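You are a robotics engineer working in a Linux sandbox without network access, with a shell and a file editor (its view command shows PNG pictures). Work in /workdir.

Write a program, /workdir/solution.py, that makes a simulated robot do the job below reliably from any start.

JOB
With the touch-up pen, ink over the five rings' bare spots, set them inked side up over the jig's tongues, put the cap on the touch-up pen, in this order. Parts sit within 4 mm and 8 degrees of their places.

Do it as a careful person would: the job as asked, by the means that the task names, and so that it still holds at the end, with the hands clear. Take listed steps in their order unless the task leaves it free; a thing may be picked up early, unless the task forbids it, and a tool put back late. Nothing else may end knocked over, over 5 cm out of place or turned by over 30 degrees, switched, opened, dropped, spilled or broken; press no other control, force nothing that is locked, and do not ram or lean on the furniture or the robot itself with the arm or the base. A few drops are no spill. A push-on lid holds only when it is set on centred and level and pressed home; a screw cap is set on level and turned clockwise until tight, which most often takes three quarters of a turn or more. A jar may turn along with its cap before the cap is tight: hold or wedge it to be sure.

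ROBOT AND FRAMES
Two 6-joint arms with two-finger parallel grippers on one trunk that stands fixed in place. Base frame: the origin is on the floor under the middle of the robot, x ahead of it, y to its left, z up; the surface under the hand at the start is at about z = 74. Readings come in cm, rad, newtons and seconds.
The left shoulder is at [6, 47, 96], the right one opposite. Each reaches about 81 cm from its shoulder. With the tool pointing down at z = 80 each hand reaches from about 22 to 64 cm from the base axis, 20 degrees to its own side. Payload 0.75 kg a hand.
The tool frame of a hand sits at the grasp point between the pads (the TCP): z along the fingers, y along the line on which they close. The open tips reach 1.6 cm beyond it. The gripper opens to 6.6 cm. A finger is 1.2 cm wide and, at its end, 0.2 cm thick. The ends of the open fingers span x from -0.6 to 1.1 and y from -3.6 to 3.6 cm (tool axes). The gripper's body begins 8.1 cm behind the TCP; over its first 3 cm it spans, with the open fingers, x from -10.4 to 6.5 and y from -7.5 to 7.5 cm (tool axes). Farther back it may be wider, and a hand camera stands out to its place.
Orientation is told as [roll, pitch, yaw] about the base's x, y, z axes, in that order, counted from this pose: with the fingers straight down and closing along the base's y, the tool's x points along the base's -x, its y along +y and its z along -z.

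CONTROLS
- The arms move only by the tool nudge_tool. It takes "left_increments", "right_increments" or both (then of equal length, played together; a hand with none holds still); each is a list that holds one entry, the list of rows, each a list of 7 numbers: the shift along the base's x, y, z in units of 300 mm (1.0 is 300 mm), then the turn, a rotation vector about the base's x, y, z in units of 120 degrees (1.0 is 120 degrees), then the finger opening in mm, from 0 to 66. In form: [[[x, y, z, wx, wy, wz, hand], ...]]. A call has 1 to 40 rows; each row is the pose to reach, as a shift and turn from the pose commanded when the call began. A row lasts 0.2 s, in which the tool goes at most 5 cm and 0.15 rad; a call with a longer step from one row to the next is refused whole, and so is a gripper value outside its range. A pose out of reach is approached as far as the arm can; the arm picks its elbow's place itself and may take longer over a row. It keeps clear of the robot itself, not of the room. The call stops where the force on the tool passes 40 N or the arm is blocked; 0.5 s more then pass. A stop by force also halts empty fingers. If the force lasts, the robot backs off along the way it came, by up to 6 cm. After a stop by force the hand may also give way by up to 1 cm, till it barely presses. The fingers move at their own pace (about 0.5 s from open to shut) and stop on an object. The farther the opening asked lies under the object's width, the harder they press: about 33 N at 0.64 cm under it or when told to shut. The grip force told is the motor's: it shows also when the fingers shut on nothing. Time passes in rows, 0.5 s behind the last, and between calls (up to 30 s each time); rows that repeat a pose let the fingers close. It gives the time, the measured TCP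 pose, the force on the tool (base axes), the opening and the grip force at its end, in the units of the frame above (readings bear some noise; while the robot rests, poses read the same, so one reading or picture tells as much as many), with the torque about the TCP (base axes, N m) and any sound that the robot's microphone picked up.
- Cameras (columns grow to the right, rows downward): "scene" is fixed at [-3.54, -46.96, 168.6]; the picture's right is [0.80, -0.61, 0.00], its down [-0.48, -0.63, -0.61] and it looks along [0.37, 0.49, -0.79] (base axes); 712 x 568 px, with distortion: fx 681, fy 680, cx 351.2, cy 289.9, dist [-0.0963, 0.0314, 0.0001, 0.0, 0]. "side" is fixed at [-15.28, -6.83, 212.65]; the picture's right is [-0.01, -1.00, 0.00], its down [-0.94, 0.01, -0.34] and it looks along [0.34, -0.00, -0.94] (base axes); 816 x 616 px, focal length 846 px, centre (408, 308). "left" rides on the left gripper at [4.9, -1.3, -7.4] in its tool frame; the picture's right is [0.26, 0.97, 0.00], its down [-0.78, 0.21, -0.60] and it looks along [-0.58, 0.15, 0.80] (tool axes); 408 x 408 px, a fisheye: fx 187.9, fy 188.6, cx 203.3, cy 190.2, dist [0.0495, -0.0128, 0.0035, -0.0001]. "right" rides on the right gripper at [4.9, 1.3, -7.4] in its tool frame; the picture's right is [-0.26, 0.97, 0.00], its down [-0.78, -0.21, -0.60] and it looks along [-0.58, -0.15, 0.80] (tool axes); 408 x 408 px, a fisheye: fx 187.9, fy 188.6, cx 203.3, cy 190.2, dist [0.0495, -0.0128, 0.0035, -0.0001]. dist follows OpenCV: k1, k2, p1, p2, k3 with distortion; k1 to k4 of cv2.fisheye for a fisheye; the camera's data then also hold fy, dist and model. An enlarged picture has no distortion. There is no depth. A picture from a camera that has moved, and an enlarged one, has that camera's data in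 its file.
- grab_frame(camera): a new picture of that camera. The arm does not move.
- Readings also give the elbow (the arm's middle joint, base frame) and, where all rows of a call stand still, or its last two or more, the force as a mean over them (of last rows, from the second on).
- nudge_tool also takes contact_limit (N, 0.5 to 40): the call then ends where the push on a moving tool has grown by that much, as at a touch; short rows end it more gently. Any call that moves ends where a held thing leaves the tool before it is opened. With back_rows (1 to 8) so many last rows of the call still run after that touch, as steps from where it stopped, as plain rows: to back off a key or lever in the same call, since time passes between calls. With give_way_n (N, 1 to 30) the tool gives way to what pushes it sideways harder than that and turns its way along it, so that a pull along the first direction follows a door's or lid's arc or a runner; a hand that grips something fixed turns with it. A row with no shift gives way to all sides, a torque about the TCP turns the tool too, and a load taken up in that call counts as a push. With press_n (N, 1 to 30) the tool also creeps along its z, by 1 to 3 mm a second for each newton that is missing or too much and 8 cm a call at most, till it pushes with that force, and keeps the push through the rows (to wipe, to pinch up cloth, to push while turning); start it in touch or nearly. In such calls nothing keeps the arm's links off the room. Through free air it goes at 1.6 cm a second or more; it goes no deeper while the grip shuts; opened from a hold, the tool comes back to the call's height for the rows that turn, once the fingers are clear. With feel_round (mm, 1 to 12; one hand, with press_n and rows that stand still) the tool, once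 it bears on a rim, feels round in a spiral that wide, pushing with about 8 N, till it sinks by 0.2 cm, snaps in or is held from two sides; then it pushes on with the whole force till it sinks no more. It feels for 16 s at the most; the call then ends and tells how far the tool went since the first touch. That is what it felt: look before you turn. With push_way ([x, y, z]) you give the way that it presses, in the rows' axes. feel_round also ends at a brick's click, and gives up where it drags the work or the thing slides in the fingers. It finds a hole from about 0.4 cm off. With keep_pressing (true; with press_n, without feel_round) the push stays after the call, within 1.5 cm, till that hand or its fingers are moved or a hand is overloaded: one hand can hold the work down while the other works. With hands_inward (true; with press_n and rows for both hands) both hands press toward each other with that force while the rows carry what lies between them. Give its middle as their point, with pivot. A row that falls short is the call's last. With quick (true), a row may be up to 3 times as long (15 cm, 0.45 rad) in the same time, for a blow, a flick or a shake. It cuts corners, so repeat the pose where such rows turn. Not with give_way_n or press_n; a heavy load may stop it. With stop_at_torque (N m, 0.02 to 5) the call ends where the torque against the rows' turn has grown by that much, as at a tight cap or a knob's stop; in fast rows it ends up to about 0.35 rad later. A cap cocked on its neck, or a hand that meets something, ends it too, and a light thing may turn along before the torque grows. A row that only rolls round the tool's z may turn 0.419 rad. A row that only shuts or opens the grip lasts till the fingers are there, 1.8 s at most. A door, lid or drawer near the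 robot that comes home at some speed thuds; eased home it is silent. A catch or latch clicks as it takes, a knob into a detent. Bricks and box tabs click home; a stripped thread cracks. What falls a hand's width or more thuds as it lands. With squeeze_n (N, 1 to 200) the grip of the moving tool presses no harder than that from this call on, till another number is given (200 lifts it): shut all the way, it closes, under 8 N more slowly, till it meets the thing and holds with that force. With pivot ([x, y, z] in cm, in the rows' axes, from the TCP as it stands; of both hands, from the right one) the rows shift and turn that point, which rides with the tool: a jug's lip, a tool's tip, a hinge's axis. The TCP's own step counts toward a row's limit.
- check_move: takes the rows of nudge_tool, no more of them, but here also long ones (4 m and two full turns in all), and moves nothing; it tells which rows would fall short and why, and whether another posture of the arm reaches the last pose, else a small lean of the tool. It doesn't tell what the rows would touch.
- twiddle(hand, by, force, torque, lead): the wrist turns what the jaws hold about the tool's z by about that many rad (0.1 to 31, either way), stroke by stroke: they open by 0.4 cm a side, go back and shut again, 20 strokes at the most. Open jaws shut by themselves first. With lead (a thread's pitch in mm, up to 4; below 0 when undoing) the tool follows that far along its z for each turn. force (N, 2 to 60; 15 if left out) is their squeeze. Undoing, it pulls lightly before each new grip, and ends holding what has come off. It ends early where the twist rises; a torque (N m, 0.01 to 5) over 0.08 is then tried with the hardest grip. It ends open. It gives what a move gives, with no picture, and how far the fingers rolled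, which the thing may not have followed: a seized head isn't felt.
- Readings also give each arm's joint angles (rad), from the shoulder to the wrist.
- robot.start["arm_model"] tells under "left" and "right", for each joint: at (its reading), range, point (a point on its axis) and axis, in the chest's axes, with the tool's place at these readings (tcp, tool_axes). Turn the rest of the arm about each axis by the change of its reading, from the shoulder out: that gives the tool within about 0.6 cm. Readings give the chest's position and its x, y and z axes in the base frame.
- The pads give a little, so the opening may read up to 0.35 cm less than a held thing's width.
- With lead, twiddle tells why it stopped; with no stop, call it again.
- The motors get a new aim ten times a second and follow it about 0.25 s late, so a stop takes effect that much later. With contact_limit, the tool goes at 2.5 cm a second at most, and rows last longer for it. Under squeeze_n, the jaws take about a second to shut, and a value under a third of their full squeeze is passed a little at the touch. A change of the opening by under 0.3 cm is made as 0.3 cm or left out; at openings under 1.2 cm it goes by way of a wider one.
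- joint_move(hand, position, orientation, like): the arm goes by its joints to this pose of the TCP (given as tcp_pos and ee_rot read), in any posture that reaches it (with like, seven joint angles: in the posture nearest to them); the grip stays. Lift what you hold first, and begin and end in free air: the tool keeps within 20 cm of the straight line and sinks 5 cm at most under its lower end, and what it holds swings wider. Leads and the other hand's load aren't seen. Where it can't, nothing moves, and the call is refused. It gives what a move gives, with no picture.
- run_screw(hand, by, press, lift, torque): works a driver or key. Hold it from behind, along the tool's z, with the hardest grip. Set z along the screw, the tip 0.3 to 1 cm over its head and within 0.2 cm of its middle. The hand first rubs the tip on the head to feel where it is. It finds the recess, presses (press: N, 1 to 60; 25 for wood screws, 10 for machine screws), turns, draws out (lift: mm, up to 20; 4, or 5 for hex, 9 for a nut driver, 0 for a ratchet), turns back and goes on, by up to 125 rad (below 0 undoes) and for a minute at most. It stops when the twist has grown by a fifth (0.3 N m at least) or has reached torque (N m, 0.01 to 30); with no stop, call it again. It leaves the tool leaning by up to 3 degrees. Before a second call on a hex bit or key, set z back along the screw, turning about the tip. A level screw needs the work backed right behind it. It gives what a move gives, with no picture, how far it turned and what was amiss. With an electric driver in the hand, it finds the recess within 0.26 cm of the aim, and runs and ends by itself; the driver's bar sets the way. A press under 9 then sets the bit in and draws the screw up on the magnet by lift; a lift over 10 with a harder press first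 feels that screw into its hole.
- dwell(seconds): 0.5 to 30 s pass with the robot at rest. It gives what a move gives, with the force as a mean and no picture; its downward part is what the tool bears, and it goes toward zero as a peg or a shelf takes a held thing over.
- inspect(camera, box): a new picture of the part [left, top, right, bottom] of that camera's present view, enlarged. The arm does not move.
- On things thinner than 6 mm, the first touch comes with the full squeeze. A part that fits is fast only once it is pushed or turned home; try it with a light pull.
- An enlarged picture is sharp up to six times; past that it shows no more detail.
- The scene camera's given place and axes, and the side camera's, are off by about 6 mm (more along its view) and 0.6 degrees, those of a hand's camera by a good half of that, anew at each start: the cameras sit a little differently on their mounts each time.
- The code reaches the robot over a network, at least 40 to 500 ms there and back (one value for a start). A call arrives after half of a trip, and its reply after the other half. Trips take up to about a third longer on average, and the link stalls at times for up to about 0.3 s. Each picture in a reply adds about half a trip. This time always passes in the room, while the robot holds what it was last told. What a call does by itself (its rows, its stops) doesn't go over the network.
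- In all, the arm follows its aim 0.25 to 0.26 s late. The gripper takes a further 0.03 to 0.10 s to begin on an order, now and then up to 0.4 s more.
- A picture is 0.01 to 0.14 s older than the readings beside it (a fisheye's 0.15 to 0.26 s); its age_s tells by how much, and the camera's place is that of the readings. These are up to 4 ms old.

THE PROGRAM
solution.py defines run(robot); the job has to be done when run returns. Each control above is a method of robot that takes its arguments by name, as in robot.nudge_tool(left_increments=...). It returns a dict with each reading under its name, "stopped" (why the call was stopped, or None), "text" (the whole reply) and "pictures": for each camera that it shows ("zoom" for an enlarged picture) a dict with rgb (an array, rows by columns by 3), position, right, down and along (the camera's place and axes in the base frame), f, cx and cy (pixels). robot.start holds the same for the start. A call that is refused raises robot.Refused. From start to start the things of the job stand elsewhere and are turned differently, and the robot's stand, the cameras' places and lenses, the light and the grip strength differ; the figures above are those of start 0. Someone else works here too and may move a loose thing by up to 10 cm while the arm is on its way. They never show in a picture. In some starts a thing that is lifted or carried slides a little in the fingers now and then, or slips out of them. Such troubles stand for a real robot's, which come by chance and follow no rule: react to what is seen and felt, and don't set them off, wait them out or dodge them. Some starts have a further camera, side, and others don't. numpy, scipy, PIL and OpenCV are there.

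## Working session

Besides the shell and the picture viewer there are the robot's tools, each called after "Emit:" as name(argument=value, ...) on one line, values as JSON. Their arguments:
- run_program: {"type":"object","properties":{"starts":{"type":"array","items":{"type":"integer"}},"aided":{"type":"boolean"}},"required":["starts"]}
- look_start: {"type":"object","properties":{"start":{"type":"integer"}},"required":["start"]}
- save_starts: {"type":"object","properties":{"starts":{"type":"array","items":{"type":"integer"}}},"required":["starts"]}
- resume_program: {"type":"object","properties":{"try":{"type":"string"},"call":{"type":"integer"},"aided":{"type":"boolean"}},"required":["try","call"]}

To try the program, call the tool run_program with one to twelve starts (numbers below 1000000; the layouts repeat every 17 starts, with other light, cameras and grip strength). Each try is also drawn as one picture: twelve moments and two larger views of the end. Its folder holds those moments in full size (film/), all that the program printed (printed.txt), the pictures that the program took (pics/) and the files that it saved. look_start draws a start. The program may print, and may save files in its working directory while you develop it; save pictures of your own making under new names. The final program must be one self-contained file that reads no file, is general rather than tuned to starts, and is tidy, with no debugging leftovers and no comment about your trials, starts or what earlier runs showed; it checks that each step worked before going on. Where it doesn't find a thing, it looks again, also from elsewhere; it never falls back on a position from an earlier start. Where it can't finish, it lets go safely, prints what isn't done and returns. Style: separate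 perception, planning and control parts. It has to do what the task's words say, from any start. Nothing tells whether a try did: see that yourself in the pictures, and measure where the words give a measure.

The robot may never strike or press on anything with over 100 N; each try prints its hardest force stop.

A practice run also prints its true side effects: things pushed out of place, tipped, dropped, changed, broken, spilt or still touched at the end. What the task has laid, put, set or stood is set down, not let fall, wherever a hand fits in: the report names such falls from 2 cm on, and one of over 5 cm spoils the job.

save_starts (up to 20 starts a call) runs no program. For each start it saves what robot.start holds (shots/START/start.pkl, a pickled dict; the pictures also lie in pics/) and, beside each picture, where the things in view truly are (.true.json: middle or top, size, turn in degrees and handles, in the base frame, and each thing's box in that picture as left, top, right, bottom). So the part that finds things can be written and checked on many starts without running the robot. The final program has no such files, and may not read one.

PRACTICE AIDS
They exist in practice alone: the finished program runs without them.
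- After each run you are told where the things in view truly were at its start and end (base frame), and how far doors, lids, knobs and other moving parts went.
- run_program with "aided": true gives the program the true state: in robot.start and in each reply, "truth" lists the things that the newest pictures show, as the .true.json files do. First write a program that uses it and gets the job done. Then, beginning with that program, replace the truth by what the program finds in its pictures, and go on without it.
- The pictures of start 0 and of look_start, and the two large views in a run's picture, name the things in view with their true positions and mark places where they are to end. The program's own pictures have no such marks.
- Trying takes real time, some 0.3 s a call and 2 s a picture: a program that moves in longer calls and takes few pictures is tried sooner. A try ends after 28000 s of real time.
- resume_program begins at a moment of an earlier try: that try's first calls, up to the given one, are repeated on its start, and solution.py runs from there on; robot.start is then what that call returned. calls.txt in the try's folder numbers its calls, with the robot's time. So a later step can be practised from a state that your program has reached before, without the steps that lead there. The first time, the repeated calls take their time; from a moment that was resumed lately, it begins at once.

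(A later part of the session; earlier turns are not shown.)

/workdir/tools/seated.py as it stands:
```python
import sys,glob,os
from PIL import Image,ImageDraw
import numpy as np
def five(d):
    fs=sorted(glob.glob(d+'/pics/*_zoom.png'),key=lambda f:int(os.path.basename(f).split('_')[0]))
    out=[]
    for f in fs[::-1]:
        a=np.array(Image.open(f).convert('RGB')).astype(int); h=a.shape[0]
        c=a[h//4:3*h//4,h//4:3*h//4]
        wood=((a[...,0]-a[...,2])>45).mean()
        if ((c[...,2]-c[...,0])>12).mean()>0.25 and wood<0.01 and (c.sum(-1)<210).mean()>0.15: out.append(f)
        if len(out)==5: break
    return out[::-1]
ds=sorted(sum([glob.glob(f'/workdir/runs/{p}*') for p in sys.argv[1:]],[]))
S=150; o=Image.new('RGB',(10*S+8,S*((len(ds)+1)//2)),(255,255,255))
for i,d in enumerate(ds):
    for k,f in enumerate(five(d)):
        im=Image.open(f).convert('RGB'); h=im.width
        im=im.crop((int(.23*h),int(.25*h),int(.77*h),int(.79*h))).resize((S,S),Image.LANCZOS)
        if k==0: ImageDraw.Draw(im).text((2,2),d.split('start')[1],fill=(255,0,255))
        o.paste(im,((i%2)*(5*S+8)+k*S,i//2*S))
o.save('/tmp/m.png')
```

```bash
cd /workdir && sed -n '/^def rounded_rim/,/^def woodiness/p' src/b_perception.py; sed -n '/^class Part/,/^def body_points/p' src/c_planning.py; sed -n '/^class RingWork/,/^class Job/p' src/e_job.py
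```

```text
def rounded_rim(points, outward, rounding, eye, height):
    """Silhouette of an upright wall whose upper and lower edges are rounded so far across and up."""
    sight = eye - points - (0, 0, height / 2)
    across, up = rounding
    angle = np.arctan2(-up * (sight * outward).sum(1), across * sight[:, 2])[:, None]
    middle = np.where(angle < 0, up, height - up)
    return points - outward * across * (1 - np.cos(angle)) + UP * (middle + up * np.sin(angle))


class Ring:
    """A ring. Its frame lies under the middle of its hole, x toward the bowed bar."""

    THICK, OUTER_ROUND, INNER_ROUND = 0.505, (0.25, 0.22), (0.5, 0.16)
    HOLE = np.array([0.822, 1.89])
    HALF_OUTLINE = np.array([
        (-1.602, 0), (-1.594, 0.801), (-1.577, 1.602), (-1.549, 2.208), (-1.428, 2.498),
        (-1.206, 2.657), (-0.9, 2.697), (-0.2, 2.635), (0.502, 2.573), (1.063, 2.502),
        (1.441, 2.328), (1.717, 1.98), (1.844, 1.408), (1.905, 0.701), (1.931, 0)])
    OUTLINE = np.r_[HALF_OUTLINE, HALF_OUTLINE[-2::-1] * (1, -1)]
    SPOTS = np.array([(1.35, -0.5), (-0.1, 2.25), (-1.2, -0.9), (0.1, -2.25), (-1.2, 0.7)])
    CORNERS = box_corners((-1.6, -2.7, 0), (1.9, 2.7, THICK))

    @classmethod
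    def outline(cls, eye, width):
        hole = cls.HOLE * np.array([(-1, -1), (1, -1), (1, 1), (-1, 1), (-1, -1)])
        parts = []
        for corners, rounding, trim in ((cls.OUTLINE, cls.OUTER_ROUND, 0.1), (hole, cls.INNER_ROUND, 0.3)):
            corners = np.c_[corners, np.zeros(len(corners))]
            edges = Edges.join([Edges.line(a, b, int(np.linalg.norm(b - a) / 0.25) + 1,
                                           np.cross(UP, unit(b - a)), trim)
                                for a, b in zip(corners, corners[1:])])
            edges.points = rounded_rim(edges.points, edges.bright, rounding, eye, cls.THICK)
            parts.append(edges)
        return Edges.join(parts)

    @classmethod
    def shape(cls, x, y):
        outer, surround = ((np.abs(x) / (1.8 + rim))**4 + (np.abs(y) / (2.75 + rim))**4 < 1 for rim in (0, 0.8))
        return outer & ((np.abs(x) > 0.75) | (np.abs(y) > 1.8)), surround

    @classmethod
    def fit(cls, view, place, slack=0.5, tilt=0.01):
        """Fit a ring about slack from the given pose, and tilted from it by about tilt."""
        spread = np.r_[slack, slack, 0.2, tilt, tilt, slack / 4]
        return align([view], cls.outline, place, spread, search_widths(view, place, slack, 0.1), blue)

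    @classmethod
    def track(cls, view, place, slack, tilt=0.01):
        """The best of the fits with narrow and wide searches."""
        return max((cls.fit(view, place, s, tilt) for s in (slack / 2, slack, 2 * slack)), key=lambda fit: fit.score)

    @classmethod
    def track_held(cls, view, grip):
        """The best fit of a ring that may have slid and swung in the fingers; a change has to fit clearly better."""
        kept = best = cls.fit(view, view.tool @ grip, 0.1, 0.02)
        for degrees in (0, -8, 8, -16, 16, -24, 24, -34, 34, -45, 45):
            if best.score > 0.93:
                break
            swung = view.tool @ nudged(grip, np.r_[0, 0, 0, 0, np.radians(degrees), 0])
            fit = cls.fit(view, cls.fit(view, swung, 0.6, 0.05).pose, 0.2, 0.05)
            best = fit if fit.score > max(best.score, kept.score + 0.08) else best
        return best

    @classmethod
    def round_tongue(cls, view, seat):
        """The best fit of a ring round a tongue: on its seat, or hanging aslant or level above it."""
        def outline(eye, width):
            edges = cls.outline(eye, width)
            return edges.where((np.abs(edges.points[:, :2]) > cls.HOLE + 0.35).any(1))

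        view = view.without(apply(seat, Jig.TONGUE))
        fits = []
        for rise, *slant in ((0, 0, 0), (0.8, 0, 0), (0.45, 0.24, 0), (0.45, -0.24, 0), (0.4, 0, 0.3), (0.4, 0, -0.3)):
            guess = seat @ nudged(np.eye(4), np.r_[0, 0, rise, slant, 0])
            fits.append(align([view], outline, guess, (0.15, 0.15, 0.25, 0.08, 0.08, 0.04),
                              search_widths(view, guess, 0.3, 0.1), blue))
        return min(fits, key=lambda fit: fit.misfit)

    @classmethod
    def detect(cls, view, height=TABLE):
        """Fits of all rings in the picture, each turned the way that suits its bowed bar."""
        fits = []
        yaws = np.radians(np.arange(0, 180, 12))
        for _, place in search(view, view.grey, cls.shape, height + cls.THICK / 2, yaws, 0.2)[:8]:
            ways = [raised(place, height - TABLE) @ pose(axes=rot_z(a)) @ pose((-0.15, 0, 0)) for a in (0, np.pi)]
            fits.append(min((cls.fit(view, way, 0.35) for way in ways), key=lambda fit: fit.misfit))
        return [fit for fit in fits if fit.score > 0.7]

    @classmethod
    def highest(cls, place):
        """The height of a ring's highest corner."""
        return apply(place, cls.CORNERS)[:, 2].max()

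    @staticmethod
    def shade(view):
        """The picture with all that is clearly brighter than a ring made alike."""
        return np.minimum(blue(view), 0.55 * np.percentile(blue(view)[view.clear > 0], 85))

    @classmethod
    def dark_patches(cls, view):
        """Places of the dark patches that could be a ring, however it lies."""
        found = search(view, cls.shade(view), cls.shape, TABLE + 1.2, np.radians(np.arange(0, 180, 15)), 0.2, 0.7)
        return [place for _, place in found[:8]]

    @classmethod
    def detect_perched(cls, view, patch):
        """The best fit of a ring that lies aslant on something, where a dark patch shows."""
        shade = cv2.GaussianBlur(cls.shade(view), (0, 0), 0.12 * view.focal[0] / (view.eye[2] - TABLE))
        loop = cls.OUTLINE[1:] - (0.15, 0)
        bars, around = (np.c_[loop * scale, np.zeros(len(loop))] for scale in ((0.72, 0.83), (1.3, 1.2)))
        around = np.r_[around, np.linspace((0, -1.2, 0), (0, 1.2, 0), 9)]
        shifts = np.array(list(itertools.product(np.arange(-1.2, 1.3, 0.3), np.arange(-1.2, 1.3, 0.3), [0])))
        pixel, found = view.project(patch[:3, 3] + 1.2 * UP), []
        for yaw, *slant in itertools.product(np.radians(np.arange(0, 180, 15)), *[np.arange(-0.9, 1, 0.3)] * 2):
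            axes = Rotation.from_rotvec(np.r_[slant, 0]).as_matrix() @ rot_z(yaw)
            guess = pose(view.on_level(pixel, TABLE + 0.7 - (bars @ axes[2]).min()), axes)
            dark, bright = (view.sample(shade, view.project(apply(guess, points) + shifts[:, None])).mean(1)
                            for points in (bars, around))
            found.append(((bright - dark).max(), shifted(guess, shifts[(bright - dark).argmax()])))
        guesses = [guess @ pose(axes=rot_z(flip)) @ pose((-0.15, 0, -cls.THICK / 2))
                   for _, guess in sorted(found, key=lambda entry: -entry[0])[:10] for flip in (0, np.pi)]
        fits = [cls.fit_perched(view, cls.fit_perched(view, guess).pose) for guess in guesses]
        return min(fits, key=lambda fit: fit.misfit)

    @classmethod
    def fit_perched(cls, view, place):
        spread = (0.5, 0.5, 0.8, 0.2, 0.2, 0.2)
        return align([view], cls.outline, place, spread, search_widths(view, place, 0.4, 0.1), blue)

    @classmethod
    def bare_metal(cls, view, place, brightness=0.4):
        """Points of the ring's top that show as a bright island, in its frame, and the area each stands for.

        The table beside the ring and the sheen along its bars are long, and so are left out.
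        """
        step = 0.025
        x, y = np.meshgrid(np.arange(-2.6, 2.9, step), np.arange(-3.6, 3.6, step))
        local = np.stack([x, y, np.full_like(x, cls.THICK)], -1)
        body = cv2.fillPoly(np.zeros(x.shape, np.uint8), [np.int32((cls.OUTLINE - local[0, 0, :2]) / step + 0.5)], 1)
        around = cv2.distanceTransform(1 - body, cv2.DIST_L2, 3) * step > 0.6
        body[(np.abs(x) < cls.HOLE[0]) & (np.abs(y) < cls.HOLE[1])] = 0
        top = cv2.distanceTransform(body, cv2.DIST_L2, 5) * step > 0.14
        grid = apply(place, local)
        grey, seen = view.warp(view.grey, grid), view.warp(view.clear, grid) > 0
        if not (top & seen).any() or not (around & seen).any():
            return local[:0, 0], step**2
        lines = (np.ones((1, 33)), np.ones((33, 1)), np.eye(23), np.eye(23)[::-1])
        island = grey - np.max([cv2.morphologyEx(grey, cv2.MORPH_OPEN, line.astype(np.uint8)) for line in lines], 0)
        contrast = np.median(grey[around & seen]) - np.median(grey[top & seen])
        return local[top & seen & (island > brightness * contrast)], step**2

    @classmethod
    def spot(cls, view, place):
        """The middle of the bare spot in the ring's frame, or None."""
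        points, area = cls.bare_metal(view, place)
        if not len(points):
            return None
        near = np.linalg.norm(points[::5, None] - points, axis=2) < 0.35
        patch = points[near[near.sum(1).argmax()]]
        return patch.mean(0) if len(patch) * area > 0.03 else None

    @classmethod
    def still_bare(cls, view, place, spot):
        """What is left of a known spot, which lies along its bar: its points and its area."""
        points, area = cls.bare_metal(view, place, 0.3)
        half = (0.34, 0.2) if abs(spot[1]) > cls.HOLE[1] else (0.2, 0.34)
        points = points[np.linalg.norm((points - spot)[:, :2] / half, axis=1) < 1]
        return points, len(points) * area

    @classmethod
    def spot_trace(cls, view, place, spot):
        """How well a ring's top matches a lighter ellipse at its spot, up to 1.

        Dry ink is only a shade lighter than the coating, so all that runs along the bar is filtered out.
        """
        def detail(image):
            image = gaussian_filter(image.astype(np.float32), 1.2)
            return image - gaussian_filter1d(image, 8, axis=1)

        step = 0.02
        along, across = np.meshgrid(np.arange(-45, 46) * step, np.arange(-12, 13) * step)
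        x, y = (along, across) if abs(spot[1]) > cls.HOLE[1] else (across, along)
        top = view.warp(cv2.GaussianBlur(view.grey, (0, 0), 0.6), apply(place, spot + np.stack([x, y, 0 * x], -1)))
        ellipse = np.hypot(along / 0.2, across / 0.095) < 1
        return cv2.matchTemplate(detail(top)[:, 20:-20], detail(ellipse)[3:-3, 23:-23], cv2.TM_CCOEFF_NORMED).max()


def woodiness(view):
class Part:
    """What is known of one ring. It counts as inked or seated when a later look has confirmed the first.

    A perched ring lies neither on the table nor on its seat; an awkward one is out of the pen's reach.
    One that has tumbled may lie with either face up.
    """
    pose: np.ndarray
    spot: np.ndarray = None
    tongue: int = None
    lost: bool = False
    perched: bool = False
    staged: bool = False
    awkward: bool = False
    tumbled: bool = False
    upside_down: bool = False
    clean_looks: int = 0
    seated_looks: int = 0
    pokes: int = 0
    turns: int = 0
    troubles: int = 0
    failed_grips: list = field(default_factory=list)

    @property
    def inked(self):
        return self.clean_looks >= 2

    @property
    def seated(self):
        return self.seated_looks >= 2

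    def note_trouble(self):
        """Count a setback; a bare ring that keeps giving trouble is laid elsewhere."""
        self.troubles += 1
        if self.troubles % 4 == 0:
            self.staged, self.awkward = False, True

    def found_as(self, part):
        """Take over what a new look shows; bare metal where the spot was has to be inked again."""
        self.pose, self.perched, self.failed_grips = part.pose, part.perched, []
        self.lost, self.staged, self.seated_looks = False, False, 0
        if part.spot is not None and (self.spot is None or np.linalg.norm(part.spot - self.spot) < 0.5):
            self.spot, self.clean_looks = part.spot, 0


@dataclass(eq=False)
class Room:
    """What is known of the things on the table.

    A pen that stands in the holder has a foot, its nib's place in the holder's frame; one that
    lies on the table has a place.
    """
    jig: np.ndarray = None
    holder: np.ndarray = None
    pen_foot: np.ndarray = field(default_factory=Holder.HOLE.copy)
    pen_place: np.ndarray = None
    rings: list = field(default_factory=list)
    rings_slip: bool = False

    # The table's front edge and left end, in the frame of the jig that is screwed onto it.
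    FRONT_EDGE, LEFT_END = -28.6, 50.0

    def seat(self, tongue):
        return self.jig @ pose(Jig.TONGUES[tongue] + Jig.REST * UP)

    def tongues_in(self, ring):
        """The hull of the tongue, if any, that stands in the hole of a ring with this pose."""
        seats = map(self.seat, range(len(Jig.TONGUES)))
        return [apply(seat, Jig.TONGUE) for seat in seats if distance(seat, ring) < 1]

    def on_jig(self, place):
        return (np.abs(apply(inverse(self.jig), place[:3, 3])[:2]) < Jig.HALF).all()

    def open_table(self, place):
        """Whether a loose thing can lie there, and not just seem to in a picture of what stands behind."""
        x, y, _ = apply(inverse(self.jig), place[:3, 3])
        depth = 18 if abs(y) > Jig.HALF[1] else 9
        return not self.on_jig(place) and -56 < y < self.LEFT_END and self.FRONT_EDGE < x < depth

    def boxes(self):
        """Obstacles as (name, frame, low corner, high corner)."""
        base = np.eye(4)
        boxes = [("table", base, (0, -200, 0), (200, 200, TABLE)),
                 ("platform", base, (-30, -66, 0), (17.5, 66, 84))]
        if self.holder is None:
            boxes.append(("unseen", base, (0, -200, 0), (200, 200, TABLE + Pen.LENGTH + 2)))
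        else:
            boxes += [("holder", self.holder, *block) for block in Holder.BLOCKS]
            boxes.append(("holder", self.holder, Holder.SOCKET - (1, 1, 0), Holder.SOCKET + (1, 1, 4.2)))
            if self.pen_foot is not None:
                boxes.append(("pen", self.holder, self.pen_foot - (1.4, 1.4, 0), self.pen_foot + (1.4, 1.4, 14.5)))
        if self.pen_place is not None:
            boxes.append(("pen", self.pen_place, (-0.9, -0.9, 0), (0.9, 0.9, Pen.LENGTH)))
        if self.jig is None:
            return boxes + [("behind", base, (56, -200, 0), (200, 200, 102))]
        row = np.array([1.0, Jig.TONGUES[0, 1] + Jig.SHOULDER[1], Jig.TOP[2]])
        boxes += [("jig", self.jig, (*-Jig.HALF, 0), (*Jig.HALF, Jig.HEIGHT)),
                  ("row", self.jig, row * (-1, -1, 0), row),
                  *[("tongue", self.jig, foot - size * (1, 1, 0), foot + size)
                    for foot in Jig.TONGUES for size in (Jig.POSTS, np.maximum(Jig.SHOULDER, Jig.TOP))],
                  ("behind", self.jig @ pose((5.5, 0, 0), rot_y(0.34)), (0, -26, 0), (20, 35, 29)),
                  ("behind", self.jig, (14, -200, 0), (200, 200, 9)),
                  ("behind", self.jig, (-60, self.LEFT_END + 4, 0), (200, 200, 18)),
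                  ("drop", self.jig, (-200, -200, -200), (self.FRONT_EDGE, 200, 200))]
        return boxes + [(ring, ring.pose, Ring.CORNERS[0], Ring.CORNERS[-1]) for ring in self.rings]


def body_points():
class RingWork:
    """Picking rings up and setting them down, with either arm."""

    def __init__(self, room, lookout):
        self.room, self.lookout = room, lookout
        self.arm = self.ring = self.grip = self.first_grip = self.place = self.taken_at = None
        self.tries = 0

    def hold(self, grip):
        self.grip, self.arm.load = grip, None if grip is None else ring_points(grip)

    def check_hold(self):
        """Forget a ring that has left the fingers."""
        if self.grip is not None:
            self.arm.grip(0)
            if self.arm.width < 2.0:
                self.forget(TABLE)
                self.ring.lost = self.ring.tumbled = self.room.rings_slip = True

    def forget(self, height):
        below = self.arm.tool @ self.grip
        self.ring.pose, self.ring.perched = flat_pose(*below[:2, 3], yaw_of(below), height), False
        self.hold(None)

    def sight_lying(self, slack, least=0.6):
        ring = self.ring
        view = self.arm.look(apply(ring.pose, 1.3 * Ring.CORNERS)).without(*self.room.tongues_in(ring.pose))
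        fit = Ring.track(view, ring.pose, slack, 0.05) if ring.perched else Ring.track(view, levelled(ring.pose), slack)
        note('  lying %.2f %d'%(fit.score,fit.count),np.round(10*difference(fit.pose,ring.pose),1))  # DEV
        if fit.score < least or fit.count < 25:
            ring.lost = True
            raise Trouble("a ring is not where it was")
        ring.pose = fit.pose

    def sight_held(self, points=(), low=False):
        """Bring the grip up to date; gives the picture, with the ring left out. A low ring may be round a tongue."""
        arm = self.arm
        view = arm.look(np.r_[apply(arm.tool @ self.grip, 1.1 * Ring.CORNERS), np.reshape(points, (-1, 3))])
        fit = Ring.track_held(view.without(*self.room.tongues_in(arm.tool @ self.grip) * low), self.grip)
        note('  held %.2f %d'%(fit.score,fit.count),np.round(difference(fit.pose,view.tool @ self.grip)*[10,10,10,57,57,57],1),arm.width)  # DEV
        if fit.score < 0.6 or fit.count < 20:
            raise Trouble("the ring is not seen in the fingers")
        self.hold(inverse(view.tool) @ fit.pose)
        return view.without(apply(fit.pose, 1.08 * Ring.CORNERS))

    def pick(self, ring, planner, grip, opening, place):
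        """Take a ring by two opposite sides, in order to bring it to a place or else to its tongue."""
        arm = self.lookout.use(next(arm for arm in self.lookout.arms if arm.planner is planner))
        self.arm, self.ring, self.place, self.tries, arm.opening = arm, ring, place, 0, opening
        arm.travel(ring.pose @ pose(3.0 * UP) @ inverse(grip))
        self.sight_lying(0.5)
        arm.line(ring.pose @ pose(1.1 * UP) @ inverse(grip))
        self.sight_lying(0.3, 0.5)
        arm.pinch(ring.pose @ inverse(grip), np.ptp(apply(grip, Ring.CORNERS)[:, 1]))
        self.hold(grip)
        self.taken_at, self.first_grip = place @ inverse(grip) if ring.perched else arm.tool, grip
        arm.line(raised(arm.tool, 2.0), 0.9)
        self.sight_held()

    def deliver(self):
        self.tries += 1
        if self.tries > 3 or np.linalg.norm(difference(self.grip, self.first_grip)[3:]) > 0.3:
            self.give_back()
        elif self.place is None:
            self.seat()
        elif self.place[2, 2] < 0:
            self.topple()
        else:
            self.set_down()

    def give_back(self):
        """Lay the held ring down by touch alone: where it was taken, unless it was perched."""
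        self.arm.travel(raised(self.taken_at, 4.0))
        self.arm.lower(Fingers.TIPS, apply(self.taken_at, Fingers.TIPS), 2.0, 0.2)
        self.ring.lost = True
        self.let_go(TABLE)

    def set_down(self):
        """Lay the held ring on the table."""
        arm, ring, place = self.arm, self.ring, self.place
        arm.travel(raised(place @ inverse(self.grip), 2.5))
        self.sight_held()
        arm.line(raised(place @ inverse(self.grip), 0.6))
        if not arm.lower(self.grip[:3, 3], place[:3, 3] - 0.8 * UP, 2.0, 0.15):
            self.tries = np.inf
            raise Trouble("the table was not felt under a ring")
        self.let_go(TABLE)
        self.sight_lying(0.5)
        ring.staged, ring.awkward, ring.failed_grips = True, False, []

    def topple(self):
        """Stand the held ring on its end, leaning past upright, and let it tip over."""
        arm, ring, place = self.arm, self.ring, self.place
        arm.travel(raised(place @ inverse(self.first_grip), 2.5))
        arm.line(raised(place @ inverse(self.first_grip), 0.9))
        arm.lower(self.grip[:3, 3], place[:3, 3] - 0.8 * UP, 2.0, 0.15)
        note('  stands',np.round(difference(arm.tool@self.grip,place)*[10,10,10,57,57,57],1),'lean %.1f'%np.degrees(np.arcsin(-(arm.tool@self.grip)[2,2])),arm.force)  # DEV
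        ring.lost, ring.tumbled, ring.turns = True, True, ring.turns + 1
        self.let_go(TABLE)

    def let_go(self, height):
        arm = self.arm
        arm.ease()
        self.forget(height)
        arm.grip(10 * arm.width + 12)
        arm.line(raised(arm.tool, 3.5), 0.9)

    def sight_seat(self):
        """The ring's seat and how the ring is held, from one picture."""
        room, tongue = self.room, self.ring.tongue
        view = self.sight_held(apply(room.jig, Jig.TONGUES[tongue] + box_corners((-4, -9, 0), (4, 9, 3))))
        fit = Jig.fit(view, room.jig, (0.2, 0.2, 0.1, 0.004, 0.004, 0.004), (8, 4, 2.5, 2))
        seat = fit.pose @ inverse(room.jig) @ room.seat(tongue)
        note('  seat %.2f %d'%(fit.score,fit.count),np.round(10*difference(seat,room.seat(tongue)),1))  # DEV
        return seat if fit.score > 0.55 else room.seat(tongue)

    def seat(self):
        """Lower the held ring over its tongue till it rests on the posts."""
        arm, ring = self.arm, self.ring
        seat = self.room.seat(ring.tongue)
        _, tool = arm.planner.ring_at(seat, self.grip, 10 * arm.width, JIG_PARTS, SEAT_LEANS)
        arm.travel(tool if tool is None else raised(tool, 3.6))
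        leaning = inverse(seat) @ tool @ self.grip
        over = Jig.TOP[2] - Jig.REST + 2 * np.linalg.norm(leaning[:2, 2])
        seat = self.sight_seat()
        arm.settle(raised(seat @ leaning @ inverse(self.grip), over + 1.6), 0.25, self.grip[:3, 3], 0.7, 0.03, 4)
        arm.lower(self.grip[:3, 3], seat[:3, 3] + (over + 0.5) * UP, 8.0, 0.3, True)
        seat = self.sight_seat()
        arm.settle(raised(seat @ leaning @ inverse(self.grip), over + 0.3), 0.08, self.grip[:3, 3], 0.25, 0.02)
        arm.lower(self.grip[:3, 3], seat[:3, 3] - 0.6 * UP, 3.0, 0.15)
        self.sight_held(low=True)
        miss = difference(arm.tool @ self.grip, seat)
        note('  down',np.round(miss*[10,10,10,57,57,57],1),arm.force)  # DEV
        short, tilt = miss[2] - 2 * np.linalg.norm(leaning[:2, 2]), np.linalg.norm(miss[3:5])
        if (short > (0.4 if self.tries == 1 else Jig.SHOULDER[2] - Jig.REST + 0.1)
                or np.linalg.norm(miss[:2]) > 0.45 or tilt > 0.3):
            raise Trouble("a ring did not go down over its tongue")
        ring.lost = True
        self.let_go(seat[2, 3])
        self.lookout.judge_seat(ring, arm.look(apply(seat, 1.5 * Ring.CORNERS)))
        if not ring.seated_looks:
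            raise Trouble("a ring does not rest on its seat")

    def poke(self, ring, point, height, pull=0.0):
        """Lower the shut fingertips on a point of a perched ring to a height, and pull them to the front."""
        self.ring, ring.pokes = ring, ring.pokes + 1
        step = -self.room.jig[:3, 0]
        goal = np.r_[apply(ring.pose, point)[:2], height]
        costs = [(*arm.planner.tips_on(goal, pull * step), arm) for arm in self.lookout.arms]
        _, tool, arm = min(costs, key=lambda entry: entry[0])
        self.arm, arm.opening = self.lookout.use(arm), 44.0
        arm.travel(tool if tool is None else raised(tool, 4.5))
        self.sight_lying(0.4)
        ring.lost, ring.tumbled, goal[:2] = True, ring.tumbled or pull > 0, apply(ring.pose, point)[:2]
        arm.grip(0)
        over = np.r_[goal[:2], Ring.highest(ring.pose) + 0.6]
        arm.settle(shifted(tool, over - apply(tool, Fingers.TIPS)), 0.1, Fingers.TIPS, 0.3, 0.1)
        if arm.lower(Fingers.TIPS, goal, 5.0, 0.15):
            arm.ease()
        tool = arm.tool
        for gone in np.arange(1.0, pull + 1):
            arm.line(shifted(tool, gone * step), 0.6)
            if np.linalg.norm(arm.force) > 15:
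                break
        arm.rise()
        arm.grip(44)


class Job:
```

```bash
cd /workdir && sed -n '/^def ring_grip(/,/^class Planner/p' src/c_planning.py; sed -n '/    def choose/,/    def viewpoint/p' src/c_planning.py | head -60; sed -n '/    def ring_costs\|    def grip_costs/,$p' src/c_planning.py | head -5; grep -n "    def " src/c_planning.py; sed -n '/    def poking/,/^def stroke_over/p' src/c_planning.py; sed -n '/^def plan_turn/,/^def plan_carry/p' src/c_planning.py
```

```text
def ring_grip(quarter, degrees, at):
    """A ring's pose in the tool frame when fingers, slanted toward a quarter, bite at a point of it."""
    axes = tool_axes(quarter * np.pi / 2, np.radians(degrees))
    bite = Fingers.TIPS + (np.clip(degrees / 20, -1, 1) * 0.45, 0, 0)
    lowest = min((axes @ (x, 0, Fingers.REACH))[2] for x in (Fingers.BACK, Fingers.FRONT))
    return inverse(pose(np.r_[at - (axes @ bite)[:2], -lowest], axes))


def standing(place, grip, lean):
    """The pose of a held ring that stands on the end away from the hand, about to tip over onto a place."""
    away = unit(grip[2, :3] * (1, 1, 0))
    foot = pose(-Ring.CORNERS[-1, 1] * away)
    tipped = pose(axes=turn((np.pi / 2 + lean) * np.cross(UP, away)))
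    return place @ foot @ tipped @ foot @ pose(-Ring.THICK / 2 * UP)


def ring_grips():
    """Ways to hold a ring, as (cost, the ring's pose in the tool frame, the opening to come in with).

    A ring's ends taper. Fingertips that slant up toward its long bar take it where it is widest,
    since their very edges would squeeze it out.
    """
    grips = []
    for quarter, degrees in itertools.product(range(4), (-12, 0, 15, 28, 38, 47)):
        at, cost = (0.165, 0) if quarter % 2 else (0.1, 0.3)
        if quarter % 2 == 0 and (1 - quarter) * degrees < 0:
            at, cost = min(Ring.THICK / 2 / np.tan(np.radians(abs(degrees))), 0.8) - 1.2, 0.8
        cost += ((degrees - 5) / 32)**2
        grips.append((cost, ring_grip(quarter, degrees, (at, 0)), 52.0 if quarter % 2 else 66.0))
    return grips


class Planner:
    def choose(self, options, opening, load=None, touching=()):
        """Of the options (cost, tool poses that must all be possible), the best and its whole cost."""
        gauge = self.gauge(opening, load, touching)
        rough = [cost + max(self.strain(tool) for tool in tools) for cost, tools in options]
        best, choice = np.inf, None
        for k in np.argsort(rough):
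            if rough[k] >= best:
                break
            cost = rough[k] + max(self.crowding(tool, gauge) for tool in options[k][1])
            if cost < best:
                best, choice = cost, options[k][1]
        return best, choice

    def lifted(self, tool, height):
        """Joint angles for the tool at no less than a height, drawn in if the reach asks for it."""
        inward = unit((self.model.chain.shoulder - tool[:3, 3]) * (1, 1, 0))
        for step in range(8):
            q = self.model.solve(shifted(raised(tool, max(height - tool[2, 3], 0)), step * inward))
            if q is not None and q[2] > 0.4 and abs(q[3]) < 2.0:
                return q
        return None

    def headroom(self, tool, load):
        """How far the tool has to rise for its fingers and load to be over what stands near."""
        room, top = self.room, Jig.TOP[2]
        if room.holder is None or room.pen_foot is not None and distance(tool, room.holder @ pose(room.pen_foot)) < 5:
            top = Pen.LENGTH + 2
        elif distance(tool, room.holder) < 9:
            top = Holder.HIGH
        lowest = apply(tool, finger_points(6.6) if load is None else np.r_[finger_points(6.6), load])[:, 2].min()
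        return max(TABLE + top + 1 - lowest, 0)

    def route(self, start, goal, opening, load=None):
        """Joint waypoints to the goal: the lowest way that keeps clear, or else the clearest."""
        spare, _ = self.gauge(opening, load)
        needed = np.minimum(np.minimum(spare(start), spare(goal)) - 0.3, 2.2)
        tools = [self.model.tool(q) for q in (start, goal)]
        top = max(tool[2, 3] for tool in tools)
        ways = [[goal]]
        for height in top + np.array([0, 3, 6, 10, 15, 20, 26]):
            ends = [self.lifted(tool, height) for tool in tools]
            if height < 115 and all(q is not None for q in ends):
                middle = self.model.tool(np.mean(ends, axis=0))
                inward = unit((self.model.chain.shoulder - middle[:3, 3]) * (1, 1, 0))
                bend = self.lifted(shifted(middle, 8 * inward), height)
                ways += [[*ends, goal]] + ([] if bend is None else [[ends[0], bend, ends[1], goal]])
        best, choice = -np.inf, None
        for way in ways:
            samples = [q for a, b in zip([start] + way, way)
                       for q in np.linspace(a, b, int(np.abs((b - a) * LEVERS).max() / 1.5) + 2)]
            margin = min((spare(q) - needed).min() for q in samples)
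            if margin >= 0:
                return way
            if margin > best:
                best, choice = margin, way
        return choice if best > -1.5 else None

    def overlook(self, target, heading, tilt, back, height):
        """The possible tool pose nearest to one whose camera stands so far back and above a target."""
        axes = tool_axes(heading, tilt)
    def ring_costs(self, place, touching, leans=(0,)):
        """The cost of each grip on a ring at a place; the fingers should close along a level line.

        Once a ring has slipped out, it is worth a detour not to hold one by its tapered ends.
        """
41:    def inked(self):
45:    def seated(self):
48:    def note_trouble(self):
54:    def found_as(self, part):
79:    def seat(self, tongue):
82:    def tongues_in(self, ring):
87:    def on_jig(self, place):
90:    def open_table(self, place):
96:    def boxes(self):
203:    def __init__(self, room, model):
206:    def strain(self, tool):
219:    def gauge(self, opening, load=None, touching=()):
237:        def spare(q):
247:    def crowding(self, tool, gauge):
255:    def choose(self, options, opening, load=None, touching=()):
268:    def lifted(self, tool, height):
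277:    def headroom(self, tool, load):
287:    def route(self, start, goal, opening, load=None):
312:    def overlook(self, target, heading, tilt, back, height):
323:    def viewpoint(self, target, away, opening, load=None, slant=0.0, facing=None):
336:    def nib_on(self, ring, grip):
345:    def inking_cost(self, ring, roughly=False):
352:    def pen_heading(self, grip, feet, liked=None):
362:    def pen_grip(self, leans, feet):
364:        def grip(degrees):
367:        def cost(degrees):
373:    def pen_at(self, place, grip, held=False):
378:    def ring_at(self, place, grip, opening, touching, leans=(0,)):
388:    def ring_costs(self, place, touching, leans=(0,)):
398:    def taking_costs(self, ring):
405:    def turning_costs(self, place, ring, roughly=False):
411:    def toppling(self, ring, grip):
420:    def tips_on(self, point, pull):
469:    def best(grips, place, held, count=1):
517:    def cheapest(costs, place):
def plan_turn(planners, ring):
    """How to turn a ring over where it lies, as (planner, grip, opening, the pose to stand it in), or None."""
    plans = [(np.inf, None)]
    for planner in planners:
        for taking, (grip, opening) in zip(planner.turning_costs(ring.pose, ring), planner.TURNING_GRIPS):
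            if taking < 2 * DETOUR:
                cost, place = planner.toppling(ring, grip)
                plans.append((taking + cost, (planner, grip, opening, place)))
    return min(plans, key=lambda plan: plan[0])[1]


def plan_carry(room, planners, ring, purpose=None):
```

```bash
cd /workdir && sed -n 195,254p src/c_planning.py; sed -n 323,335p src/c_planning.py; sed -n 395,462p src/c_planning.py; sed -n '/^class Fingers/,/^def rounded_rim/p;/^def find_edges/,/^class Jig/p' src/b_perception.py; sed -n '/^class Fit/,/^def behind_box/p' src/b_perception.py; grep -v nudge runs/082_start6021/calls.txt | sed -n 25,75p | tr '\n' ';'
```

```text
class Planner:
    """Chooses tool poses and ways between them for one arm."""

    BODY = body_points()
    GRIPS = ring_grips()
    # Steep grips near an end, from which a ring can be swung past upright.
    TURNING_GRIPS = ((ring_grip(1, 50, (0.14, -1.2)), 52.0), (ring_grip(3, 50, (0.14, 1.2)), 52.0))

    def __init__(self, room, model):
        self.room, self.model = room, model

    def strain(self, tool):
        """How awkward a pose is for the arm; infinite if it can't be held safely."""
        q = self.model.solve(tool)
        if q is None:
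            return np.inf
        low, high = self.model.chain.limits.T
        at_limit = np.any((q < low + 0.04) | (q > high - (0.04, 0.015, 0.04, 0.04, 0.04, 0.04)))
        if at_limit or q[2] < 0.42 or q[4] < 0.25 or abs(q[3]) > 1.9:
            return np.inf
        terms = np.array([max(q[1] - high[1] + 0.16, 0) / 0.08, max(0.85 - q[2], q[2] - 2.3, 0) / 0.3,
                          q[3] / 2, max(0.6 - q[4], 0) / 0.25, q[5] / 3])
        return terms @ terms

    def gauge(self, opening, load=None, touching=()):
        """A function that tells each obstacle's spare distance from the arm at given angles.

        Fingers and load may touch what is named in touching. Only the load has to keep from the
        drop before the table. The robot's own platform counts where the motors read it, since
        the robot keeps clear of it by their readings.
        """
        boxes = [box for box in self.room.boxes() if not (box[0] == "pen" and "pen" in touching)]
        names = [box[0] for box in boxes]
        frames, low, high = (np.array([box[k] for box in boxes], float) for k in (1, 2, 3))
        load = np.zeros((0, 3)) if load is None else load
        fine = np.r_[load, finger_points(opening / 10)]
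        hand = np.r_[fine, self.BODY]
        pads = np.tile(np.r_[[0.25] * len(fine), [0.9] * len(self.BODY), [5.0] * 9], (len(boxes), 1))
        pads[[name in touching for name in names], :len(fine)] = -np.inf
        pads[[name == "drop" for name in names], len(load):] = -np.inf
        platform = names.index("platform")

        def spare(q):
            elbow, wrist, tool = self.model.chain.links(q + self.model.values[:6])
            frames[platform] = pose(self.model.values[6:9], rot_z(self.model.values[0]))
            points = np.r_[apply(tool, hand), np.linspace(elbow, wrist, 9)] + self.model.values[6:9]
            local = (points - frames[:, None, :3, 3]) @ frames[:, :3, :3]
            out = np.maximum(low[:, None] - local, local - high[:, None])
            return (np.linalg.norm(np.maximum(out, 0), axis=2) + np.minimum(out.max(2), 0) - pads).min(1)

        return spare, np.array([name == "behind" for name in names])

    def crowding(self, tool, gauge):
        """Cost of being near things; what stands behind the jig is only roughly known."""
        spare, rough = gauge
        room = spare(self.model.solve(tool))
        if room[~rough].min() < 0:
            return np.inf
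        return 0.6 * np.maximum(1.2 - room[~rough], 0).max() + 0.8 * np.maximum(1 - room[rough], 0).max()

    def viewpoint(self, target, away, opening, load=None, slant=0.0, facing=None):
        """Cost and tool pose for looking at a point from about that far, that slant from above and that heading."""
        ahead = -0.1 if load is None else 0.2
        options = []
        for yaw, tilt, far in itertools.product(HEADINGS, np.radians([0, 15, 30, 45]), away * np.array([1, 1.3, 1.7])):
            axes = tool_axes(yaw, tilt)
            local = self.model.mount[:3, 3] + far * np.array([np.sin(ahead), 0, np.cos(ahead)])
            cost = ((tilt - ahead - slant) / 0.5)**2 + 2 * (far / away - 1)
            cost += 0 if facing is None else (wrap(yaw - facing) / 0.7)**2
            options.append((cost, [pose(target - axes @ local, axes)]))
        cost, tools = self.choose(options, opening, load)
        return cost, tools and tools[0]

                         + self.ring_at(place, grip, opening, touching, leans)[0]
                         for cost, grip, opening in self.GRIPS])

    def taking_costs(self, ring):
        """The cost of each grip for taking a ring up; one that has failed on it costs more."""
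        shunned = 2.0 * np.bincount(np.array(ring.failed_grips, int), minlength=len(self.GRIPS))
        if ring.perched:
            return shunned + self.ring_costs(raised(ring.pose, 0.6), ("row", ring))
        return shunned + self.ring_costs(ring.pose, ("table", ring))

    def turning_costs(self, place, ring, roughly=False):
        """The cost of each turning grip on a ring at a place."""
        if roughly:
            return [self.strain(place @ inverse(grip)) for grip, _ in self.TURNING_GRIPS]
        return [self.ring_at(place, grip, opening, ("table", ring))[0] for grip, opening in self.TURNING_GRIPS]

    def toppling(self, ring, grip):
        """Cost and pose of a ring, held with this grip, from which it tips over onto the open table."""
        options = []
        for (cost, place), degrees in itertools.product(free_places(self.room, ring), (12, 7)):
            tool = standing(place, grip, np.radians(degrees)) @ inverse(grip)
            options.append((cost + (12 - degrees) + distance(place, ring.pose) / 60, [tool, raised(tool, 3.5)]))
        cost, tools = self.choose(options, 48.0, None, ("table", ring))
        return cost, tools and tools[0] @ grip

    def tips_on(self, point, pull):
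        """Cost and tool pose that have the shut fingertips on a point beside a tongue, with room for a pull."""
        options = []
        for yaw, tilt in itertools.product(HEADINGS, np.radians([0, 15, 30, 45])):
            tool = pose(point, tool_axes(yaw, tilt)) @ pose(-Fingers.TIPS)
            options.append(((tilt / 0.5)**2, [shifted(tool, k * pull / 4) for k in range(5)] + [raised(tool, 4.5)]))
        cost, tools = self.choose(options, 0.0, None, ("row", *self.room.rings))
        return cost, tools and tools[0]


def stroke_over(points, outward):
    """The two ends of a pen stroke along a bare patch; it runs outward, where the nib lightens."""
    middle = points.mean(0)
    along = np.r_[np.linalg.eigh(np.cov(points[:, :2].T))[1][:, 1], 0]
    along *= np.sign(along @ outward) or 1
    reach = (points - middle) @ along
    return middle + along * min(reach.min() + 0.12, 0), middle + along * max(reach.max() - 0.06, 0.04)


def tamping_point(ring):
    """The highest point along a ring's top that keeps clear of the ink, in its frame."""
    points = np.c_[Ring.OUTLINE * (0.87, 0.92), np.full(len(Ring.OUTLINE), Ring.THICK)]
    points = points[np.linalg.norm(points - ring.spot, axis=1) > 0.9]
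    return points[apply(ring.pose, points)[:, 2].argmax()]


def free_places(room, ring):
    """Level poses on the open table before the jig, with a cost for being near other things."""
    places = []
    for x, y in itertools.product(np.linspace(-8.5, room.FRONT_EDGE + 4.4, 6), range(-45, 46, 3)):
        place = room.jig @ pose((x, y, 0))
        gap = min([distance(place, other.pose) for other in room.rings if other is not ring and not other.seated_looks]
                  + [distance(place, room.holder) - 4.5])
        if place[0, 3] > 25 and abs(place[1, 3]) < 33 and gap > 6.8:
            cost = 0.3 * max(10 - gap, 0) + 0.25 * max(30 - place[0, 3], 0)
            places += [(cost, place @ pose(axes=rot_z(k * np.pi / 4))) for k in range(8)]
    return places


def pen_places(room, near, slope=0.0):
    """Poses for laying the pen down, nearest first."""
    places = [Pen.lying(x - 7 * np.cos(yaw), y - 7 * np.sin(yaw), yaw, slope)
              for x in room.jig[0, 3] + np.arange(-20, 4, 4) for y in range(-42, 10, 4)
def find_edges(view, image, edges, place, width):
    """Search across each edge in view for the step in brightness that belongs to it."""
    edges = edges.where(view.shows(apply(place, edges.points)))
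    pixels = view.project(apply(place, edges.points))
    along = unit(view.project(apply(place, edges.points + 0.02 * edges.along)) - pixels)
    normal = np.stack([-along[:, 1], along[:, 0]], 1)
    toward = view.project(apply(place, edges.points + 0.02 * edges.bright)) - pixels
    sign = np.sign((toward * normal).sum(1))[:, None]
    steps = np.arange(-width - 2, width + 2.01, 0.5)
    line = pixels[:, None] + steps[:, None] * normal[:, None]
    profile = sum(view.sample(image, line + k * along[:, None]) for k in (-1.5, 0, 1.5)) / 3
    slope = 2 * gaussian_filter1d(profile, 1.6, axis=1, order=1, mode="nearest")
    slope = np.where(sign == 0, np.abs(slope), slope * sign) * view.sample(view.clear, line, 0)
    best = 3 + (slope * np.exp(-0.35 * (steps / width) ** 2))[:, 3:-3].argmax(1)
    index = np.arange(len(best))
    for _ in range(2):
        around = np.stack([slope[index, best + k] for k in (-1, 0, 1)], 1)
        best = np.clip(best + around.argmax(1) - 1, 1, len(steps) - 2)
    a, b, c = (slope[index, best + k] for k in (-1, 0, 1))
    offset = steps[best] + 0.5 * np.clip(0.5 * (a - c) / np.minimum(a - 2 * b + c, -1e-6), -1, 1)
    return edges.points, pixels + offset[:, None] * normal, normal, b


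def red(view):
    return view.rgb[..., 0]


def blue(view):
    return view.rgb[..., 2]


def search_widths(view, place, slack, grain=0.0):
    """Narrowing search widths in pixels for a thing that may be slack from its place, down to grain."""
    scale = view.focal[0] / np.linalg.norm(view.eye - place[:3, 3])
    finest = max(2, grain * scale)
    coarse = [width for width in (32, 20, 12, 7, 4) if 1.3 * finest < width < 1.3 * slack * scale]
    return coarse + [1.25 * finest, finest]


def align(views, outline, place, spread, widths, channel=lambda view: view.grey, weakest=2.5):
    """Move a thing's pose till its outline lies on the edges in the views.

    outline(eye, width) gives the edges as seen from a point of the thing's frame; spread
    says how far the pose may be off, per axis of nudged(); widths are search widths in pixels.
    """
    guess, spread = place, np.maximum(spread, 1e-6)
    for width in widths:
        found, expected = [], 0
        for view in views:
            edges = outline(apply(inverse(place), view.eye), width)
            points, pixels, normal, strength = find_edges(view, channel(view), edges, place, width)
            keep = strength > weakest
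            found.append((view, points[keep], pixels[keep], normal[keep]))
            expected += len(points)
        if sum(len(f[1]) for f in found) < 12:
            return Fit(guess)

        def misses(p):
            return np.concatenate([((view.project(apply(p, points)) - pixels) * normal).sum(1)
                                   for view, points, pixels, normal in found])

        scale = max(0.5, 0.2 * width)
        for _ in range(6):
            miss = misses(place)
            slopes = np.stack([misses(nudged(place, 1e-4 * e)) - miss for e in np.eye(6)], 1) / 1e-4
            weighted = slopes.T / (scale**2 + miss**2) / 4
            information = weighted @ slopes + np.diag(spread**-2.0)
            pull = weighted @ miss + difference(place, guess) / spread**2
            place = nudged(place, -np.linalg.solve(information, pull))
    miss = np.minimum(np.abs(misses(place)), width)
    good = int((miss < 0.5 * width).sum())
    misfit = (miss.sum() + width * (expected - len(miss))) / expected
    return Fit(place, good / expected, good, misfit, np.linalg.inv(information))


def search(view, image, shape, height, yaws, step, share=0.97):
    """Level poses at which a flat dark shape matches the picture, with their match, best first.

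    shape(x, y) tells which points are dark and which are to be compared at all.
    """
    reach = 1.4 * (view.eye[2] - height)
    low = np.maximum(view.eye[:2] - reach, WORK_AREA[0])
    high = np.minimum(view.eye[:2] + reach, WORK_AREA[1])
    if (high - low).min() < 8:
        return []
    x, y = np.meshgrid(np.arange(low[0], high[0], step), np.arange(low[1], high[1], step))
    grid = np.stack([x, y, np.full_like(x, height)], -1)
    valid = view.warp(view.clear.astype(np.float32), grid) > 0.99
    if valid.sum() < 200:
        return []
    blur = 0.4 * step * view.focal[0] / (view.eye[2] - height)
    flat = view.warp(cv2.GaussianBlur(image, (0, 0), blur), grid)
    dark = (1 - flat / np.percentile(flat[valid], 75)) * valid
    u, v = np.meshgrid(*[np.arange(-96, 97) * step] * 2)
    matches = []
    for yaw in yaws:
        inside, compared = shape(np.cos(yaw) * u + np.sin(yaw) * v, np.cos(yaw) * v - np.sin(yaw) * u)
        box = np.ix_(compared.any(1), compared.any(0))

        def total(picture, mask):
            return cv2.filter2D(picture.astype(np.float32), -1, mask[box].astype(np.float32),
                                borderType=cv2.BORDER_CONSTANT)

        count, ones = np.maximum(total(valid, compared), 1), total(valid, inside)
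        mean = total(dark, compared) / count
        variance = np.maximum(total(dark**2, compared) - count * mean**2, 0) + count * 0.06**2
        scale = np.sqrt(np.maximum(ones - ones**2 / count, 1) * variance)
        matches.append((total(dark, inside) - ones * mean) / scale * (count > share * compared.sum()))
    best, which = np.max(matches, 0), np.argmax(matches, 0)
    peaks = (best >= cv2.dilate(best, np.ones((21, 21)))) & (best > 0.45)
    found = [(m, flat_pose(*p[:2], yaws[k])) for m, p, k in zip(best[peaks], grid[peaks], which[peaks])]
    return sorted(found, key=lambda entry: -entry[0])


class Jig:
class Fingers:
    """The open fingertips, in the tool frame."""

    BACK, FRONT, REACH = -0.23, 0.75, 1.6
    TIPS = np.array([(BACK + FRONT) / 2, 0, REACH])
    PADS = TIPS - 0.7 * UP

    @classmethod
    def locate(cls, view):
        """The tool's pose as the picture shows it."""
        def outline(eye, width):
            parts = []
            for side in (-1, 1):
                y = side * view.opening / 2
                back, front = np.array([cls.BACK, y, cls.REACH]), np.array([cls.FRONT, y, cls.REACH])
                outer = front + (0, side * 0.2, 0)
                parts += [Edges.line(back, front, 10, UP, 0.12),
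                          Edges.line(back, back + (-0.19, 0, -1.0), 8, (-1, 0, 0)),
                          Edges.line(outer, outer + (0.18, side * 0.47, -1.0), 8, (1, 0, 0))]
            return Edges.join(parts)

        view = copy.copy(view)
        view.clear = view.inside_lens()
        return align([view], outline, view.tool, np.r_[[0.5] * 3, [0.004] * 3], (30, 16, 8, 4, 2, 2))


def rounded_rim(points, outward, rounding, eye, height):
class Fit:
    """A fitted pose, the share and number of its edges found in place, and how well they fit."""
    pose: np.ndarray
    score: float = 0.0
    count: int = 0
    misfit: float = np.inf
    covariance: np.ndarray = None


def behind_box(points, eye, low, high):
50 103.8 s grab_frame;52 106.8 s grab_frame;54 111.4 s inspect;56 125.1 s inspect;59 139.4 s inspect;61 142.6 s inspect;63 146.6 s inspect;65 150.3 s inspect;67 155.0 s inspect;70 160.5 s grab_frame;72 164.3 s inspect;74 169.7 s inspect;76 171.7 s inspect;92 188.1 s inspect;95 193.1 s joint_move;97 195.5 s grab_frame;99 198.9 s grab_frame;101 203.1 s grab_frame;103 209.1 s grab_frame;105 214.5 s grab_frame;107 220.8 s grab_frame;109 225.1 s grab_frame;111 230.8 s grab_frame;113 234.0 s grab_frame;116 241.7 s grab_frame;118 248.0 s inspect;120 251.6 s inspect;122 257.8 s grab_frame;124 261.9 s grab_frame;126 268.1 s grab_frame;128 275.3 s inspect;130 278.6 s inspect;133 289.3 s grab_frame;135 293.6 s grab_frame;137 298.2 s grab_frame;139 302.0 s grab_frame;141 306.2 s grab_frame;143 312.9 s grab_frame;146 320.5 s grab_frame;149 333.1 s grab_frame;151 337.3 s grab_frame;153 343.3 s grab_frame;155 348.7 s grab_frame;157 354.9 s grab_frame;159 359.2 s grab_frame;161 364.9 s grab_frame;163 368.2 s grab_frame;166 375.8 s grab_frame;168 382.1 s inspect;170 385.8 s inspect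;172 391.9 s grab_frame;
```

```bash
cd /workdir && cmp solution.py /tmp/final_081.py && echo same && wc -l solution.py src/*.py && python tools/seated.py 082 && ls runs | tail -15
```

```text
same
  2734 solution.py
   226 src/a_geometry.py
   758 src/b_perception.py
   540 src/c_planning.py
   337 src/d_control.py
   912 src/e_job.py
  5507 total
081_start5015
081_start5016
081_start5017
082_start5018
082_start5019
082_start5020
082_start5021
082_start5022
082_start6018
082_start6019
082_start6021
082_start6022
082_start6024
082_start6031
082_start6032
```

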